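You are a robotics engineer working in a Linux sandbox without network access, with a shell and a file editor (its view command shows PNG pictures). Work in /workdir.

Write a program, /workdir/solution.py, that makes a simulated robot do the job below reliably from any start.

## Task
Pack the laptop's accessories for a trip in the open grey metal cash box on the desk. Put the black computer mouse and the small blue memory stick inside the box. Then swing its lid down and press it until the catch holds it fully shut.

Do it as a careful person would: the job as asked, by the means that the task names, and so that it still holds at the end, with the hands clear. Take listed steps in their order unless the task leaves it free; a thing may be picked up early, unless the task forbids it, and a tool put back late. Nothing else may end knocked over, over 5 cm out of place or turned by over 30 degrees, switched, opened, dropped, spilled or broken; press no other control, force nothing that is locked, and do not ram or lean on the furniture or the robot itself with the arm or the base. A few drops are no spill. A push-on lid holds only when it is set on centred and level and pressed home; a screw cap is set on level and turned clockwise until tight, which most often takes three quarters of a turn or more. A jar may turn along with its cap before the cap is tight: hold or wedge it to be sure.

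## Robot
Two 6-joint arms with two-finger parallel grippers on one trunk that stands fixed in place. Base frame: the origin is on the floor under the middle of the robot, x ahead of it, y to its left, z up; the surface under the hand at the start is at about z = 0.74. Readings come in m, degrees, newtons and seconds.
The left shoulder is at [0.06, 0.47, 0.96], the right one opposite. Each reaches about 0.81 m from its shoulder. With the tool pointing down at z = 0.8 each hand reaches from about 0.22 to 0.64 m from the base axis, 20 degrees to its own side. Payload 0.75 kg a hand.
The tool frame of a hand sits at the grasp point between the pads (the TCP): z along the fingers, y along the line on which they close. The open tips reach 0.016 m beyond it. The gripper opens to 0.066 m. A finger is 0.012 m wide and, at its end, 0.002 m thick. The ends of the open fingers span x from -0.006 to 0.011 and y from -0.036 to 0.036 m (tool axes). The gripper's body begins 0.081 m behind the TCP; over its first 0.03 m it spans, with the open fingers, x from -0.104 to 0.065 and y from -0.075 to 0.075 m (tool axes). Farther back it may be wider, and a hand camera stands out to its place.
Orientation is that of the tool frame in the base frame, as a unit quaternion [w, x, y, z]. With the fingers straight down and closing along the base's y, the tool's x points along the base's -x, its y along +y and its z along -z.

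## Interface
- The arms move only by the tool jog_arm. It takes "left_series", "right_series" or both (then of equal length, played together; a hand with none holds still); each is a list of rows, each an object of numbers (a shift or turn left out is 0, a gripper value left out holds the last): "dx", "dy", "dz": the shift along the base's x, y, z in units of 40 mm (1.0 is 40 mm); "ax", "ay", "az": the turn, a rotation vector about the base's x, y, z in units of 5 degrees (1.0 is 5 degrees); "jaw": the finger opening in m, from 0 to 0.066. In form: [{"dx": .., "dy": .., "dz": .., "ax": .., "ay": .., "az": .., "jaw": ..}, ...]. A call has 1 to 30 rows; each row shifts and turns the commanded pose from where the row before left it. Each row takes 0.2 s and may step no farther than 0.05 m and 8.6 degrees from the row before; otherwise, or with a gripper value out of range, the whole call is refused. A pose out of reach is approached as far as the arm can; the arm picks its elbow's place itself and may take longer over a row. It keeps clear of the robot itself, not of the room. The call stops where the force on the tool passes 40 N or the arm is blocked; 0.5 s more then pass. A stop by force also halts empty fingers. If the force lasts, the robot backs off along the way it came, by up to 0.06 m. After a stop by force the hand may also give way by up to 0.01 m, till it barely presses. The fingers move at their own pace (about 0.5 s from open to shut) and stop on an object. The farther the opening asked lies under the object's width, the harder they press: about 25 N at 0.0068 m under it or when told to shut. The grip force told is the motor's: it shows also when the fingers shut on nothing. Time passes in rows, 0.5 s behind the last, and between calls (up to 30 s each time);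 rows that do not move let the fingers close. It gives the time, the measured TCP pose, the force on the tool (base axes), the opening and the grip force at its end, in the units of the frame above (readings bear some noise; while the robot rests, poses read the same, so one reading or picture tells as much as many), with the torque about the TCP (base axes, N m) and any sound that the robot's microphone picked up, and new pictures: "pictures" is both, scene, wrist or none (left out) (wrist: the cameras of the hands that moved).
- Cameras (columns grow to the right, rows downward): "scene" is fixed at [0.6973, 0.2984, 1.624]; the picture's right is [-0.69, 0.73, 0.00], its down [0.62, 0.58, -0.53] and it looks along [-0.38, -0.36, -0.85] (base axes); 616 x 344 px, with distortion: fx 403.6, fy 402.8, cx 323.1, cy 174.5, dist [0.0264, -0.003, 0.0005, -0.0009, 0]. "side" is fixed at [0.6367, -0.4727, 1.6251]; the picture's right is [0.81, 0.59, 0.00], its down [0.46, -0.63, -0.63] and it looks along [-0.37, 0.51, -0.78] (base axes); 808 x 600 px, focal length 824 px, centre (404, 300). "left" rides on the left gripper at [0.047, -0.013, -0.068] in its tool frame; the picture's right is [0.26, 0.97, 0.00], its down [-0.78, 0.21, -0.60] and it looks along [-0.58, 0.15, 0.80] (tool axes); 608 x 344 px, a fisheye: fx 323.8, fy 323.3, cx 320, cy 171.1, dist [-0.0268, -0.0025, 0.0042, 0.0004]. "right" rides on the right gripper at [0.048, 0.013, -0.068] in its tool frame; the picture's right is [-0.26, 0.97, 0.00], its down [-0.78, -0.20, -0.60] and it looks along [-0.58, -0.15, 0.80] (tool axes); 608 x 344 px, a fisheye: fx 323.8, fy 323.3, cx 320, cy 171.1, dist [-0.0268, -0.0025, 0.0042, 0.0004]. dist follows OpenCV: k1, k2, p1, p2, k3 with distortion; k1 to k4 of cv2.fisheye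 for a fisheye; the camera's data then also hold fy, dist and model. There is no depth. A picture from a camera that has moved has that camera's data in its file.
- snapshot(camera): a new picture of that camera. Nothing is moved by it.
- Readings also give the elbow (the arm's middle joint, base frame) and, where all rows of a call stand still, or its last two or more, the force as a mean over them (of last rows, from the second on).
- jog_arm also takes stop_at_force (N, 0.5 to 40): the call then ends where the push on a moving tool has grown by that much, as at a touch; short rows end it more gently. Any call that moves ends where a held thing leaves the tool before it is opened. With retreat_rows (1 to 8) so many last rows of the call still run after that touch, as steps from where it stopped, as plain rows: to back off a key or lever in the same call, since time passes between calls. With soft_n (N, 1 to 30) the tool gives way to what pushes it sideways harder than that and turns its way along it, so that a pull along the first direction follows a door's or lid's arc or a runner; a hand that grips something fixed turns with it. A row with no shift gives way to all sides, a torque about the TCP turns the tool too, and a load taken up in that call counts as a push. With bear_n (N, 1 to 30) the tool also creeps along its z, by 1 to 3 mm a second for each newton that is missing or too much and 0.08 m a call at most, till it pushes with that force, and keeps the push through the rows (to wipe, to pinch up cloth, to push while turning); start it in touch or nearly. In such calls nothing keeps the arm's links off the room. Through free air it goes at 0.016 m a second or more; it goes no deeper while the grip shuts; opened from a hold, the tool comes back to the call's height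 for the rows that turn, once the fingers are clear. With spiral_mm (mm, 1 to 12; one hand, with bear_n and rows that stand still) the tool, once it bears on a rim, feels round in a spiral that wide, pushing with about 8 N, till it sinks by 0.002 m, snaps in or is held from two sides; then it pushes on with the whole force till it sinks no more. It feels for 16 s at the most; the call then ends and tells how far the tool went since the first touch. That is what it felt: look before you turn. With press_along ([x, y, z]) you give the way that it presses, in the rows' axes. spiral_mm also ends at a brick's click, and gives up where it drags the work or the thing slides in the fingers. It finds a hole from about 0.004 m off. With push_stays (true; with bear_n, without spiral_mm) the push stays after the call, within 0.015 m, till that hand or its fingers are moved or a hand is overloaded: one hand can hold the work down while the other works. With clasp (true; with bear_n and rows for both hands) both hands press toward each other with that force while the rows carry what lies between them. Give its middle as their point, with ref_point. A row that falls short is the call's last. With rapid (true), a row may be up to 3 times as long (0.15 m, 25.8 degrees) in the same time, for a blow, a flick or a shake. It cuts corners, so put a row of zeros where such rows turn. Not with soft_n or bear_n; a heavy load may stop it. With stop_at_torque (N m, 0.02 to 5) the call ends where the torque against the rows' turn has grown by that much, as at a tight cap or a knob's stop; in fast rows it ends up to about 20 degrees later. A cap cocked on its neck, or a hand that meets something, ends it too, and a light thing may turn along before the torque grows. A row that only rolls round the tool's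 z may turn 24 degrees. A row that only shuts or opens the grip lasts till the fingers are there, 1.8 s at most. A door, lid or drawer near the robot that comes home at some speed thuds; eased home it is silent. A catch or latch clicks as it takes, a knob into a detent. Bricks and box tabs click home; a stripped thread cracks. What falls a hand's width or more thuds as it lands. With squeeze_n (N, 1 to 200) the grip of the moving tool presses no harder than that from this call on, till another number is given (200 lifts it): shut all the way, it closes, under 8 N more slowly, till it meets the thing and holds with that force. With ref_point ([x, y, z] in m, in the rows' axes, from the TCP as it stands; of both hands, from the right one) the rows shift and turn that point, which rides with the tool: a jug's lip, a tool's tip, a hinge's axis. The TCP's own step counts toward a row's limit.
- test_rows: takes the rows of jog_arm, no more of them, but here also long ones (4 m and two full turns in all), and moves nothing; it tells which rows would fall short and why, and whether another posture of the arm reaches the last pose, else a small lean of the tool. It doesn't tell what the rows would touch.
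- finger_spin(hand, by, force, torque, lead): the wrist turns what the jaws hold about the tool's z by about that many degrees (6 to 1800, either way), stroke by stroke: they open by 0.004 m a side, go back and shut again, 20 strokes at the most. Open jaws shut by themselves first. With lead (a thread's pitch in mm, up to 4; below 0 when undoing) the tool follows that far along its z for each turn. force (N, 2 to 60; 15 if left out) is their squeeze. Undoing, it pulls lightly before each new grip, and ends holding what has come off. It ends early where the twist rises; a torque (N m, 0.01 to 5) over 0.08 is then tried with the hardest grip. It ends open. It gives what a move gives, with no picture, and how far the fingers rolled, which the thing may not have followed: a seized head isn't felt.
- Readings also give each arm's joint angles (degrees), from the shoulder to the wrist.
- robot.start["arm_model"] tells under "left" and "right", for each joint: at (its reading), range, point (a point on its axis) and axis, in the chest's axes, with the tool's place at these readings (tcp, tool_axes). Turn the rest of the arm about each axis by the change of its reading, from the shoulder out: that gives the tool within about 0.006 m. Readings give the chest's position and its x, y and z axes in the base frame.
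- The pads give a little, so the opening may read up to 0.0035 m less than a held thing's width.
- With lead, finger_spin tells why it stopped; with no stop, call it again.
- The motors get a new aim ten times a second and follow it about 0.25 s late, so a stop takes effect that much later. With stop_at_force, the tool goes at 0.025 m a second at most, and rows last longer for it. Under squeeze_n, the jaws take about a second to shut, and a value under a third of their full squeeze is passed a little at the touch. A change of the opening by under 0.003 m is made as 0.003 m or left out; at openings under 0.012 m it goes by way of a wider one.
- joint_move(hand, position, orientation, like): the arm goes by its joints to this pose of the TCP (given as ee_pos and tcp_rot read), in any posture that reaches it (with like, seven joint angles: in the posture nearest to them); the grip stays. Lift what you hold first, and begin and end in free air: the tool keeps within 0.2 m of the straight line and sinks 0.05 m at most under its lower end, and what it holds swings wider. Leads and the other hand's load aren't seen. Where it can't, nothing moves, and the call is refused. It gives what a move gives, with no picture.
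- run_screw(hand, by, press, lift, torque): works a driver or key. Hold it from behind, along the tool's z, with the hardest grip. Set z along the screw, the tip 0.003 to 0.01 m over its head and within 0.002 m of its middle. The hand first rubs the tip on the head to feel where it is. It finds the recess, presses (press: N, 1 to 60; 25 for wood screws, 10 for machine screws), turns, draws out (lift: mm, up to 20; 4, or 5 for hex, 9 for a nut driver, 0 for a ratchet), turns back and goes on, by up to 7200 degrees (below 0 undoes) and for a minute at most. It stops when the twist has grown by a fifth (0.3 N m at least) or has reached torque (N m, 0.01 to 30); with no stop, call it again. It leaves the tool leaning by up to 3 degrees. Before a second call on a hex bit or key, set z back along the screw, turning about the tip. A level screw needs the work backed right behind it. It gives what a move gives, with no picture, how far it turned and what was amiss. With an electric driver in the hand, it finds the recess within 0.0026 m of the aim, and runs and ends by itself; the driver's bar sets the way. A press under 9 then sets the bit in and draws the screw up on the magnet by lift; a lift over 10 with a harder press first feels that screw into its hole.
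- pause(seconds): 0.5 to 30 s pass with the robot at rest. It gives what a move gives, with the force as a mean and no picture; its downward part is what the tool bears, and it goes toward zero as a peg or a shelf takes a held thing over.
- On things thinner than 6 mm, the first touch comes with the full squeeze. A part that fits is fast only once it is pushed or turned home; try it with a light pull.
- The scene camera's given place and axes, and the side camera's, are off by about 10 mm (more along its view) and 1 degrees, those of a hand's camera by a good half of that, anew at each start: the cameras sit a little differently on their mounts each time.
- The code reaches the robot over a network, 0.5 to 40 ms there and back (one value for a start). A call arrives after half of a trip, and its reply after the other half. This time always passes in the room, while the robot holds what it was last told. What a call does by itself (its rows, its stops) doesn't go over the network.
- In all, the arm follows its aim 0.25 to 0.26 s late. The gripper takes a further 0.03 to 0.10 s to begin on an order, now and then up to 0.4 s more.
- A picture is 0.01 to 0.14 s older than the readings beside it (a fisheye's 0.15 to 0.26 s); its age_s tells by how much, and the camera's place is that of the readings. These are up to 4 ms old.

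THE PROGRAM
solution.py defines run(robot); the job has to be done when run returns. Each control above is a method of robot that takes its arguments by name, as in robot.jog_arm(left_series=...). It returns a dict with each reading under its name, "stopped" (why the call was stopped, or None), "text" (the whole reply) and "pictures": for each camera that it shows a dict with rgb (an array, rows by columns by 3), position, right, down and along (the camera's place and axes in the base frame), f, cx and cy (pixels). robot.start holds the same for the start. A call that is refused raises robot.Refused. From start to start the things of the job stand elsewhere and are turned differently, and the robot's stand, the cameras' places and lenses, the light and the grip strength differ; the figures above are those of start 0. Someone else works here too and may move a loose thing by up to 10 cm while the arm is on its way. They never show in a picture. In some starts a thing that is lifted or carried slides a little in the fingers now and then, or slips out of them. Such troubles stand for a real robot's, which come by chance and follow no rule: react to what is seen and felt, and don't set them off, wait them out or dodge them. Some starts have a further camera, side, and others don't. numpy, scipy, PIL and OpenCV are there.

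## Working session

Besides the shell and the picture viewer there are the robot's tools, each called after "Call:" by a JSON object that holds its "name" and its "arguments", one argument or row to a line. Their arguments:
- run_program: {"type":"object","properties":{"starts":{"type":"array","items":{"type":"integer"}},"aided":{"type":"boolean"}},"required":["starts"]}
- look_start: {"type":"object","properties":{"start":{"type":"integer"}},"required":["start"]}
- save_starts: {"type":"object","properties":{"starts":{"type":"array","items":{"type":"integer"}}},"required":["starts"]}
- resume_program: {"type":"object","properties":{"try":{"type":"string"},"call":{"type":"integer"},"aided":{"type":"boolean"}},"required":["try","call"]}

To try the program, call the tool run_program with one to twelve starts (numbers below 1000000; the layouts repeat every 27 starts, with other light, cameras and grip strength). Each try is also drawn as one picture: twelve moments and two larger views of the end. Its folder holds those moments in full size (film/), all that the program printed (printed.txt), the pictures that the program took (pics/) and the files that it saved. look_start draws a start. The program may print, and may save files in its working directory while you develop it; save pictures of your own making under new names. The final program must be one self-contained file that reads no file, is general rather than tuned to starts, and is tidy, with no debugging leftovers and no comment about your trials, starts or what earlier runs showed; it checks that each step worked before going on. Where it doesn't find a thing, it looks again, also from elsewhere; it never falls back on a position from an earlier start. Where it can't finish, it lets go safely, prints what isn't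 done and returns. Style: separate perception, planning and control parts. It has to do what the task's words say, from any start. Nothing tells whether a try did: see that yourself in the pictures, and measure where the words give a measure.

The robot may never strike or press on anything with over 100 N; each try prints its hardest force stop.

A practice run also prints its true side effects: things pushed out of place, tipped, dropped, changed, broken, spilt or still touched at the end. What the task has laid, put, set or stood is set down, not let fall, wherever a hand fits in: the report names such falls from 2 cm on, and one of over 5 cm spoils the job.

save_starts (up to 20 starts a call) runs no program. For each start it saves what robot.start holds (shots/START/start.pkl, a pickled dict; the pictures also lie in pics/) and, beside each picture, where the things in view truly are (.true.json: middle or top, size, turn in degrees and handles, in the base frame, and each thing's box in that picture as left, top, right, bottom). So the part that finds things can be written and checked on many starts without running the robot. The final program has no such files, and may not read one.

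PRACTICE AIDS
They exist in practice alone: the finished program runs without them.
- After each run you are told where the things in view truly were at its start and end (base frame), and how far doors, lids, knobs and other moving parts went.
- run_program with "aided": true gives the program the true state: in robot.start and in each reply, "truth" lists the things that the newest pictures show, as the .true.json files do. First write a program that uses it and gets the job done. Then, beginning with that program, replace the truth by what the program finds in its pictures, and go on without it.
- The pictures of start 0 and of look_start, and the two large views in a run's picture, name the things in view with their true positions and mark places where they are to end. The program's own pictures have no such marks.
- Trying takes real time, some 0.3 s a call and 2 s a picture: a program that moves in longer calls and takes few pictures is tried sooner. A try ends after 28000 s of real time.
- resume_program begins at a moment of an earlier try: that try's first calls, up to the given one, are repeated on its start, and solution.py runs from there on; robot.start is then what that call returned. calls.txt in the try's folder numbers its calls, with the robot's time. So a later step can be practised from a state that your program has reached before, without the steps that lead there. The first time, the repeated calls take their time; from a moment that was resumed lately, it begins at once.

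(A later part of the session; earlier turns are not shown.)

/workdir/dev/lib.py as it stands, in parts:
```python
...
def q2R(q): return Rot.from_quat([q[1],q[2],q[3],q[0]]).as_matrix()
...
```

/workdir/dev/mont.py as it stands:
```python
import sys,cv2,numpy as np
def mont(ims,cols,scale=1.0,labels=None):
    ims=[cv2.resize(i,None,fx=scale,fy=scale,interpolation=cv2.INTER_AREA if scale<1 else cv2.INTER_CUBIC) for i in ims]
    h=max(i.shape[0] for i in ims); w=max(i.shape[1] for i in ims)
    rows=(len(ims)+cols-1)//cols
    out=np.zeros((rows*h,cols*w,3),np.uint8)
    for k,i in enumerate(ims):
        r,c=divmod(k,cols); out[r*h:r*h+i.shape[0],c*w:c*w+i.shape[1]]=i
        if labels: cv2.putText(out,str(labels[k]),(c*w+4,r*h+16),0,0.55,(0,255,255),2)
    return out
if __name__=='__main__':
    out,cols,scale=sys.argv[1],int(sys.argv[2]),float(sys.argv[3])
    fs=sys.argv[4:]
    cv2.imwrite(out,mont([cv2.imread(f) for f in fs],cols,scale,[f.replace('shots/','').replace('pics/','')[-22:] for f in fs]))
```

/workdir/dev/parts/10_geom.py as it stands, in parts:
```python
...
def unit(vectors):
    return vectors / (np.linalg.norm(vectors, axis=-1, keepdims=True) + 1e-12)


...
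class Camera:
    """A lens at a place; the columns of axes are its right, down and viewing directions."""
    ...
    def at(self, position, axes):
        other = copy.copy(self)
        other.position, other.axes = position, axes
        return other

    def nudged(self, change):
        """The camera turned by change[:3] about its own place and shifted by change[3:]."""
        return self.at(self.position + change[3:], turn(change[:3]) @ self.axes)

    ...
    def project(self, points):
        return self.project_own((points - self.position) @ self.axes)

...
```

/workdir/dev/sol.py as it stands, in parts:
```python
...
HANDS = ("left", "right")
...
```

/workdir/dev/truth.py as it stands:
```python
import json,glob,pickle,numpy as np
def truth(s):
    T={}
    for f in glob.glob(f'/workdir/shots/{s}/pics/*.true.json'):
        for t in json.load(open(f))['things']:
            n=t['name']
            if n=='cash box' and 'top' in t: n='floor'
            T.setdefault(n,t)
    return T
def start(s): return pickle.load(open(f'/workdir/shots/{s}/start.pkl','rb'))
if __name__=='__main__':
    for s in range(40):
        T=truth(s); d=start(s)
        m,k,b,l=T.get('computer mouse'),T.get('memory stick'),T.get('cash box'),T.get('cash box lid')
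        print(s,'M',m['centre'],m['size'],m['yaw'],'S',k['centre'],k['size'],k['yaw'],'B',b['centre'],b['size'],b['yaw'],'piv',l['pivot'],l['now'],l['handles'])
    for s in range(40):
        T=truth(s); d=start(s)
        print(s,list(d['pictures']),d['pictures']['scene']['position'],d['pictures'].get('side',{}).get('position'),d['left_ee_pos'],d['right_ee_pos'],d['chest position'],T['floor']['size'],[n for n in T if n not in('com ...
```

Call:
{"name": "run_program", "arguments": {
  "starts": [1,6,12],
  "aided": true
}}

```text
start 1: the program ran to its end; ended at 153 s after 41 calls; force stops 0; side effects: none; picture: runs/006_start1/film.png
truly, at the start (base frame, m): computer mouse middle [0.537, 0.156, 0.757], turned -107.0 degrees; cash box top [0.454, -0.048, 0.744], turned -159.0 degrees; memory stick middle [0.352, 0.152, 0.744], turned 113.0 degrees; cash box lid middle [0.501, -0.169, 0.874], turned to 105.0 degrees (shut 0.0, open 105.0); cash box middle [0.454, -0.048, 0.766], turned -159.0 degrees; laptop enter key middle [0.607, 0.292, 0.757], slid to -0.0 (shut 0.0, open 0.001); laptop period key middle [0.584, 0.338, 0.757], slid to -0.0 (shut 0.0, open 0.001)
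truly, at the end (base frame, m): computer mouse middle [0.537, 0.156, 0.757], turned -107.0 degrees; cash box top [0.454, -0.048, 0.744], turned -159.0 degrees; memory stick middle [0.352, 0.152, 0.744], turned 113.0 degrees; cash box lid middle [0.501, -0.169, 0.874], turned to 105.0 degrees (shut 0.0, open 105.0); laptop space bar middle [0.561, 0.428, 0.757], slid to -0.0 (shut 0.0, open 0.001); laptop n key middle [0.584, 0.406, 0.757], slid to -0.0 (shut 0.0, open 0.001); laptop m key middle [0.584, 0.383, 0.757], slid to -0.0 (shut 0.0, open 0.001); laptop b key middle [0.584, 0.428, 0.757], slid to -0.0 (shut 0.0, open 0.001); laptop comma key middle [0.584, 0.361, 0.757], slid to -0.0 (shut 0.0, open 0.001); laptop v key middle [0.584, 0.451, 0.757], slid to -0.0 (shut 0.0, open 0.001); laptop period key middle [0.584, 0.338, 0.757], slid to -0.0 (shut 0.0, open 0.001); laptop c key middle [0.584, 0.473, 0.757], slid to -0.0 (shut 0.0, open 0.001)
truly, parts that move: cash box lid turns from 0 (shut) to 105 (open) degrees: 105 at the start, 105 to 105 on the way, 105 at the end; laptop enter key slides from 0 (shut) to 1 (open) mm: -0 at the start, -0 to -0 on the way, -0 at the end; laptop period key slides from 0 (shut) to 1 (open) mm: -0 at the start, -0 to -0 on the way, -0 at the end; laptop space bar slides from 0 (shut) to 1 (open) mm: -0 at the start, -0 to -0 on the way, -0 at the end; laptop n key slides from 0 (shut) to 1 (open) mm: -0 at the start, -0 to -0 on the way, -0 at the end; laptop m key slides from 0 (shut) to 1 (open) mm: -0 at the start, -0 to -0 on the way, -0 at the end; laptop b key slides from 0 (shut) to 1 (open) mm: -0 at the start, -0 to -0 on the way, -0 at the end; laptop comma key slides from 0 (shut) to 1 (open) mm: -0 at the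 start, -0 to -0 on the way, -0 at the end

start 6: the program ran to its end; ended at 171 s after 44 calls; force stops 0; side effects: none; picture: runs/006_start6/film.png
truly, at the start (base frame, m): computer mouse middle [0.528, 0.09, 0.757], turned 177.0 degrees; cash box top [0.375, -0.127, 0.744], turned 122.0 degrees; memory stick middle [0.283, 0.113, 0.744], turned -93.0 degrees; cash box lid middle [0.265, -0.196, 0.874], turned to 105.0 degrees (shut 0.0, open 105.0); cash box middle [0.375, -0.127, 0.766], turned 122.0 degrees; laptop enter key middle [0.507, 0.192, 0.757], slid to -0.0 (shut 0.0, open 0.001); laptop period key middle [0.484, 0.238, 0.757], slid to -0.0 (shut 0.0, open 0.001); laptop semicolon key middle [0.507, 0.227, 0.757], slid to -0.0 (shut 0.0, open 0.001); laptop comma key middle [0.484, 0.261, 0.757], slid to -0.0 (shut 0.0, open 0.001); laptop l key middle [0.507, 0.249, 0.757], slid to -0.0 (shut 0.0, open 0.001); laptop m key middle [0.484, 0.283, 0.757], slid to -0.0 (shut 0.0, open 0.001); laptop p key middle [0.529, 0.227, 0.757], slid to -0.0 (shut 0.0, open 0.001); laptop delete key middle [0.552, 0.188, 0.757], slid to -0.0 (shut 0.0, open 0.001); laptop k key middle [0.507, 0.272, 0.757], slid to -0.0 (shut 0.0, open 0.001)
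truly, at the end (base frame, m): computer mouse middle [0.528, 0.09, 0.757], turned 177.0 degrees; cash box top [0.375, -0.127, 0.744], turned 122.0 degrees; memory stick middle [0.283, 0.113, 0.744], turned -93.0 degrees; cash box lid middle [0.265, -0.196, 0.874], turned to 105.0 degrees (shut 0.0, open 105.0); laptop space bar middle [0.461, 0.328, 0.757], slid to -0.0 (shut 0.0, open 0.001); laptop x key middle [0.484, 0.396, 0.757], slid to -0.0 (shut 0.0, open 0.001); laptop z key middle [0.484, 0.418, 0.757], slid to -0.0 (shut 0.0, open 0.001); laptop c key middle [0.484, 0.373, 0.757], slid to -0.0 (shut 0.0, open 0.001); laptop shift key middle [0.484, 0.445, 0.757], slid to -0.0 (shut 0.0, open 0.001); laptop v key middle [0.484, 0.351, 0.757], slid to -0.0 (shut 0.0, open 0.001); laptop b key middle [0.484, 0.328, 0.757], slid to -0.0 (shut 0.0, open 0.001); laptop s key middle [0.507, 0.407, 0.757], slid to -0.0 (shut 0.0, open 0.001); laptop d key middle [0.507, 0.384, 0.757], slid to -0.0 (shut 0.0, open 0.001); laptop a key middle [0.507, 0.429, 0.757], slid to -0.0 (shut 0.0, open 0.001); laptop n key middle [0.484, 0.306, 0.757], slid to -0.0 (shut 0.0, open 0.001); laptop f key middle [0.507, 0.362, 0.757], slid to -0.0 (shut 0.0, open 0.001)
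truly, parts that move: cash box lid turns from 0 (shut) to 105 (open) degrees: 105 at the start, 105 to 105 on the way, 105 at the end; laptop enter key slides from 0 (shut) to 1 (open) mm: -0 at the start, -0 to -0 on the way, -0 at the end; laptop period key slides from 0 (shut) to 1 (open) mm: -0 at the start, -0 to -0 on the way, -0 at the end; laptop semicolon key slides from 0 (shut) to 1 (open) mm: -0 at the start, -0 to -0 on the way, -0 at the end; laptop comma key slides from 0 (shut) to 1 (open) mm: -0 at the start, -0 to -0 on the way, -0 at the end; laptop l key slides from 0 (shut) to 1 (open) mm: -0 at the start, -0 to -0 on the way, -0 at the end; laptop m key slides from 0 (shut) to 1 (open) mm: -0 at the start, -0 to -0 on the way, -0 at the end; laptop p key slides from 0 (shut) to 1 (open) mm: -0 at the start, -0 to -0 on the way, -0 at the end

start 12: the program ran to its end; ended at 160 s after 44 calls; force stops 0; side effects: none; picture: runs/006_start12/film.png
truly, at the start (base frame, m): computer mouse middle [0.389, 0.095, 0.757], turned -82.0 degrees; cash box top [0.399, -0.132, 0.744], turned 155.0 degrees; memory stick middle [0.237, 0.085, 0.744], turned 110.0 degrees; cash box lid middle [0.343, -0.249, 0.874], turned to 105.0 degrees (shut 0.0, open 105.0); cash box middle [0.399, -0.132, 0.766], turned 155.0 degrees; laptop enter key middle [0.457, 0.242, 0.757], slid to -0.0 (shut 0.0, open 0.001); laptop period key middle [0.434, 0.288, 0.757], slid to -0.0 (shut 0.0, open 0.001); laptop semicolon key middle [0.457, 0.277, 0.757], slid to -0.0 (shut 0.0, open 0.001); laptop delete key middle [0.502, 0.238, 0.757], slid to -0.0 (shut 0.0, open 0.001); laptop p key middle [0.479, 0.277, 0.757], slid to -0.0 (shut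 0.0, open 0.001); laptop comma key middle [0.434, 0.311, 0.757], slid to -0.0 (shut 0.0, open 0.001); laptop power button middle [0.532, 0.22, 0.757], slid to -0.0 (shut 0.0, open 0.001); laptop l key middle [0.457, 0.299, 0.757], slid to -0.0 (shut 0.0, open 0.001); laptop zero key middle [0.502, 0.277, 0.757], slid to -0.0 (shut 0.0, open 0.001); laptop o key middle [0.479, 0.299, 0.757], slid to -0.0 (shut 0.0, open 0.001); laptop m key middle [0.434, 0.333, 0.757], slid to -0.0 (shut 0.0, open 0.001)
truly, at the end (base frame, m): computer mouse middle [0.389, 0.095, 0.757], turned -82.0 degrees; cash box top [0.399, -0.132, 0.744], turned 155.0 degrees; memory stick middle [0.237, 0.085, 0.744], turned 110.0 degrees; cash box lid middle [0.343, -0.249, 0.874], turned to 105.0 degrees (shut 0.0, open 105.0); laptop space bar middle [0.411, 0.378, 0.757], slid to -0.0 (shut 0.0, open 0.001); laptop v key middle [0.434, 0.401, 0.757], slid to -0.0 (shut 0.0, open 0.001); laptop c key middle [0.434, 0.423, 0.757], slid to -0.0 (shut 0.0, open 0.001); laptop b key middle [0.434, 0.378, 0.757], slid to -0.0 (shut 0.0, open 0.001); laptop x key middle [0.434, 0.446, 0.757], slid to -0.0 (shut 0.0, open 0.001); laptop n key middle [0.434, 0.356, 0.757], slid to -0.0 (shut 0.0, open 0.001); laptop z key middle [0.434, 0.468, 0.757], slid to -0.0 (shut 0.0, open 0.001); laptop m key middle [0.434, 0.333, 0.757], slid to -0.0 (shut 0.0, open 0.001); laptop f key middle [0.457, 0.412, 0.757], slid to -0.0 (shut 0.0, open 0.001); laptop g key middle [0.457, 0.389, 0.757], slid to -0.0 (shut 0.0, open 0.001); laptop d key middle [0.457, 0.434, 0.757], slid to -0.0 (shut 0.0, open 0.001); laptop lid middle [0.604, 0.36, 0.872], turned to 113.0 degrees (shut 0.0, open 125.0)
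truly, parts that move: cash box lid turns from 0 (shut) to 105 (open) degrees: 105 at the start, 105 to 105 on the way, 105 at the end; laptop enter key slides from 0 (shut) to 1 (open) mm: -0 at the start, -0 to -0 on the way, -0 at the end; laptop period key slides from 0 (shut) to 1 (open) mm: -0 at the start, -0 to -0 on the way, -0 at the end; laptop semicolon key slides from 0 (shut) to 1 (open) mm: -0 at the start, -0 to -0 on the way, -0 at the end; laptop delete key slides from 0 (shut) to 1 (open) mm: -0 at the start, -0 to -0 on the way, -0 at the end; laptop p key slides from 0 (shut) to 1 (open) mm: -0 at the start, -0 to -0 on the way, -0 at the end; laptop comma key slides from 0 (shut) to 1 (open) mm: -0 at the start, -0 to -0 on the way, -0 at the end; laptop power button slides from 0 (shut) to 1 (open) mm: -0 at the start, -0 to -0 on the way, -0 at the end
```

```bash
cd /workdir
cd dev; cat > fingerfit.py <<'E'
from sol import *
import pickle,glob
from lib import q2R
from truth import start
from scipy.optimize import least_squares
from mont import mont
def toolcam(r,h):
    c=Camera(r['pictures'][h]); R=q2R(r[h+'_tcp_rot']); p=np.array(r[h+'_ee_pos'])
    return c.at((c.position-p)@R,R.T@c.axes)
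groups=[]
for f in sorted(glob.glob('../runs/006*/log.pkl'))+['../runs/004_start0/log.pkl']:
    L=pickle.load(open(f,'rb'))
    for h in HANDS:
        g=[(r['pictures'][h]['rgb'],r[h+'_gripper_width'],toolcam(r,h)) for t,r in L if h in r['pictures'] and r[h+'_gripper_width']>.035]
        if len(g)>3: groups.append((h,g))
for s in range(2,40):
    r=start(s)
    for h in HANDS: groups.append((h,[(r['pictures'][h]['rgb'],.066,toolcam(r,h))]))
nom={h:np.mean([g[0][2].position for hh,g in groups if hh==h],0) for h in HANDS}; print(nom)
nomR={h:Rotation.from_matrix([g[0][2].axes for hh,g in groups if hh==h]).mean().as_matrix() for h in HANDS}
G0=np.array([.006,-.006,.002,-.25,0,.3,.35,0.,.006])
def model(g,w):
    xa,xb,ya,kx,ky,mx,my,y0,xo=g; t=np.linspace(.002,.04,14)[:,None]; P=[];D=[];O=[]
    for s in(-1,1):
        S=np.array([1,s,1]); y=w/2+y0
        for a,d,tt,o in(([xb,y,.016],[kx,ky,-1],t,[-1,0,0]),([xo,y+ya,.016],[mx,my,-1],t,[1,1,0]),([xb,y,.016],[xa-xb,0,0],np.linspace(.15,.85,8)[:,None],[0,-1,0])):
            P.append((a+tt*np.array(d))*S);D.append(np.tile(unit(np.array(d,float))*S,(len(tt),1)));O.append(np.tile(np.array(o)*S,(len(tt),1)))
    return np.concatenate(P),np.concatenate(D),np.concatenate(O)
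def match(tone,cam,g,w,rng):
    P,D,O=model(g,w); p=cam.project(P); t=unit(cam.project(P+.001*D)-p); n=np.c_[-t[:,1],t[:,0]]
    n*=np.sign(((cam.project(P+.001*O)-p)*n).sum(1))[:,None]
    s=np.arange(-rng-2,rng+2.1,.5); q=(p[:,None]+s[None,:,None]*n[:,None]).astype(np.float32)
    v=cv2.remap(tone,q[...,0],q[...,1],1); gr=v[:,6:-2]-v[:,2:-6]; ins=v[:,:-8]; s=s[4:-4]; q=q[:,4:-4]
    sc=gr*(ins<55)*np.exp(-.5*(s/rng)**2); j=sc.argmax(1); i=np.arange(len(p))
    return gr[i,j]*(ins[i,j]<55)>25,q[i,j],n
g=G0.copy(); X=np.zeros((len(groups),6)); sig=np.array([.01]*3+[.004]*3)
tones=[[cv2.GaussianBlur(im.astype(np.float32).mean(2),(0,0),.7) for im,_,_ in gg] for h,gg in groups]
def cam(k,x): h,gg=groups[k]; return gg[0][2].at(nom[h],nomR[h]).nudged(x)
def res(k,x,g,M): return np.concatenate([((cam(k,x).project(model(g,v[1])[0][ok])-q[ok])*n[ok]).sum(1) for v,(ok,q,n) in zip(groups[k][1],M)])/np.sqrt(len(M))**.5
for it,rngs in enumerate([(35,25,15,10,6),(25,12,6),(15,8,4),(15,6,3),(4,3),(3,)]):
    MM=[]
    for k in range(len(groups)):
        for rng in rngs:
            M=[match(t,cam(k,X[k]),g,v[1],rng) for t,v in zip(tones[k],groups[k][1])]
            X[k]=least_squares(lambda x:np.r_[res(k,x,g,M)/(rng/5),x/sig],X[k],loss='cauchy',x_scale=.01,max_nfev=6).x
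        MM.append(M)
    good=[k for k in range(len(groups)) if np.mean([m[0].mean() for m in MM[k]])>.6]
    good=good[:45]
    from scipy.sparse import lil_matrix
    def f(z): return np.concatenate([(z[:9]-G0)/[.002,.002,.002,.3,.1,.3,.3,.0005,.002]]+[np.r_[res(k,z[9+6*a:][:6],z[:9],MM[k])/.5,z[9+6*a:][:6]/sig] for a,k in enumerate(good)])
    z0=np.r_[g,X[good].ravel()]; sp=lil_matrix((len(f(z0)),len(z0))); sp[:,:9]=1; o=9
    for a,k in enumerate(good):
        n=sum(m[0].sum() for m in MM[k])+6; sp[o:o+n,9+6*a:15+6*a]=1; o+=n
    z=least_squares(f,z0,loss='soft_l1',x_scale='jac',jac_sparsity=sp,max_nfev=25).x; g=z[:9]; X[good]=z[9:].reshape(-1,6)
    print(len(good),np.round(g,4),'rms',np.median([np.median(abs(res(k,X[k],g,MM[k]))) for k in good]).round(2))
print('mean',np.round(X[good].mean(0)*1000,1),'std',np.round(X[good].std(0)*1000,1))
print(np.round(X[:7]*1000,1))
ims=[]
for k,i in((0,3),(1,4),(3,1),(6,-1),(12,0),(15,0)):
    im,w,_=groups[k][1][i]; im=cv2.resize(im[...,::-1],None,fx=2,fy=2,interpolation=2)
    for p in cam(k,X[k]).project(model(g,w)[0]): cv2.circle(im,tuple(np.round(p*2+.5).astype(int)),1,(0,0,255),-1)
    ims.append(im[100:560,250:1050])
cv2.imwrite('/tmp/a.png',mont(ims,3,.75))
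E
time python3 fingerfit.py
```

```text
{'left': array([ 0.04755082, -0.01256831, -0.06771189]), 'right': array([ 0.04758224,  0.0126364 , -0.06712083])}
45 [ 9.200e-03 -2.200e-03  1.300e-03 -3.640e-01  8.930e-02  2.064e-01
  4.190e-01  1.000e-04  7.900e-03] rms 0.23
45 [ 7.700e-03 -2.300e-03  2.000e-03 -3.541e-01  9.710e-02  2.035e-01
  4.314e-01  1.000e-04  7.600e-03] rms 0.18
45 [ 0.0067 -0.0022  0.0021 -0.356   0.0984  0.203   0.4306  0.      0.0076] rms 0.05
45 [ 0.0062 -0.0023  0.0021 -0.354   0.0977  0.2032  0.4301  0.      0.0076] rms 0.04
45 [ 0.0064 -0.0023  0.0021 -0.3536  0.0974  0.2034  0.4284  0.      0.0076] rms 0.03
45 [ 0.0063 -0.0022  0.0021 -0.3536  0.0976  0.2042  0.4262  0.      0.0076] rms 0.03
mean [-1.9 -0.4 -3.2 -0.4 -0.4 -1.4] std [6.1 5.3 6.2 4.  3.7 4.1]
[[  0.    3.3  -2.9   6.9   1.2  -3.5]
 [ -8.2  -1.   -5.2   3.9   5.6  -3.8]
 [-10.7   1.8   0.4  -8.8   5.1   4.1]
 [ -8.1  -8.5  -1.   -4.3  -0.4   0.8]
 [ -3.4  11.4  -0.1  -0.4  -1.5   6.3]
 [  3.2   0.6   2.9  -2.2  -8.2  -1. ]
 [ -6.2  -8.1  -0.    0.2   3.3   2.1]]
real	1m6.009s
user	1m5.551s
sys	0m0.524s
```

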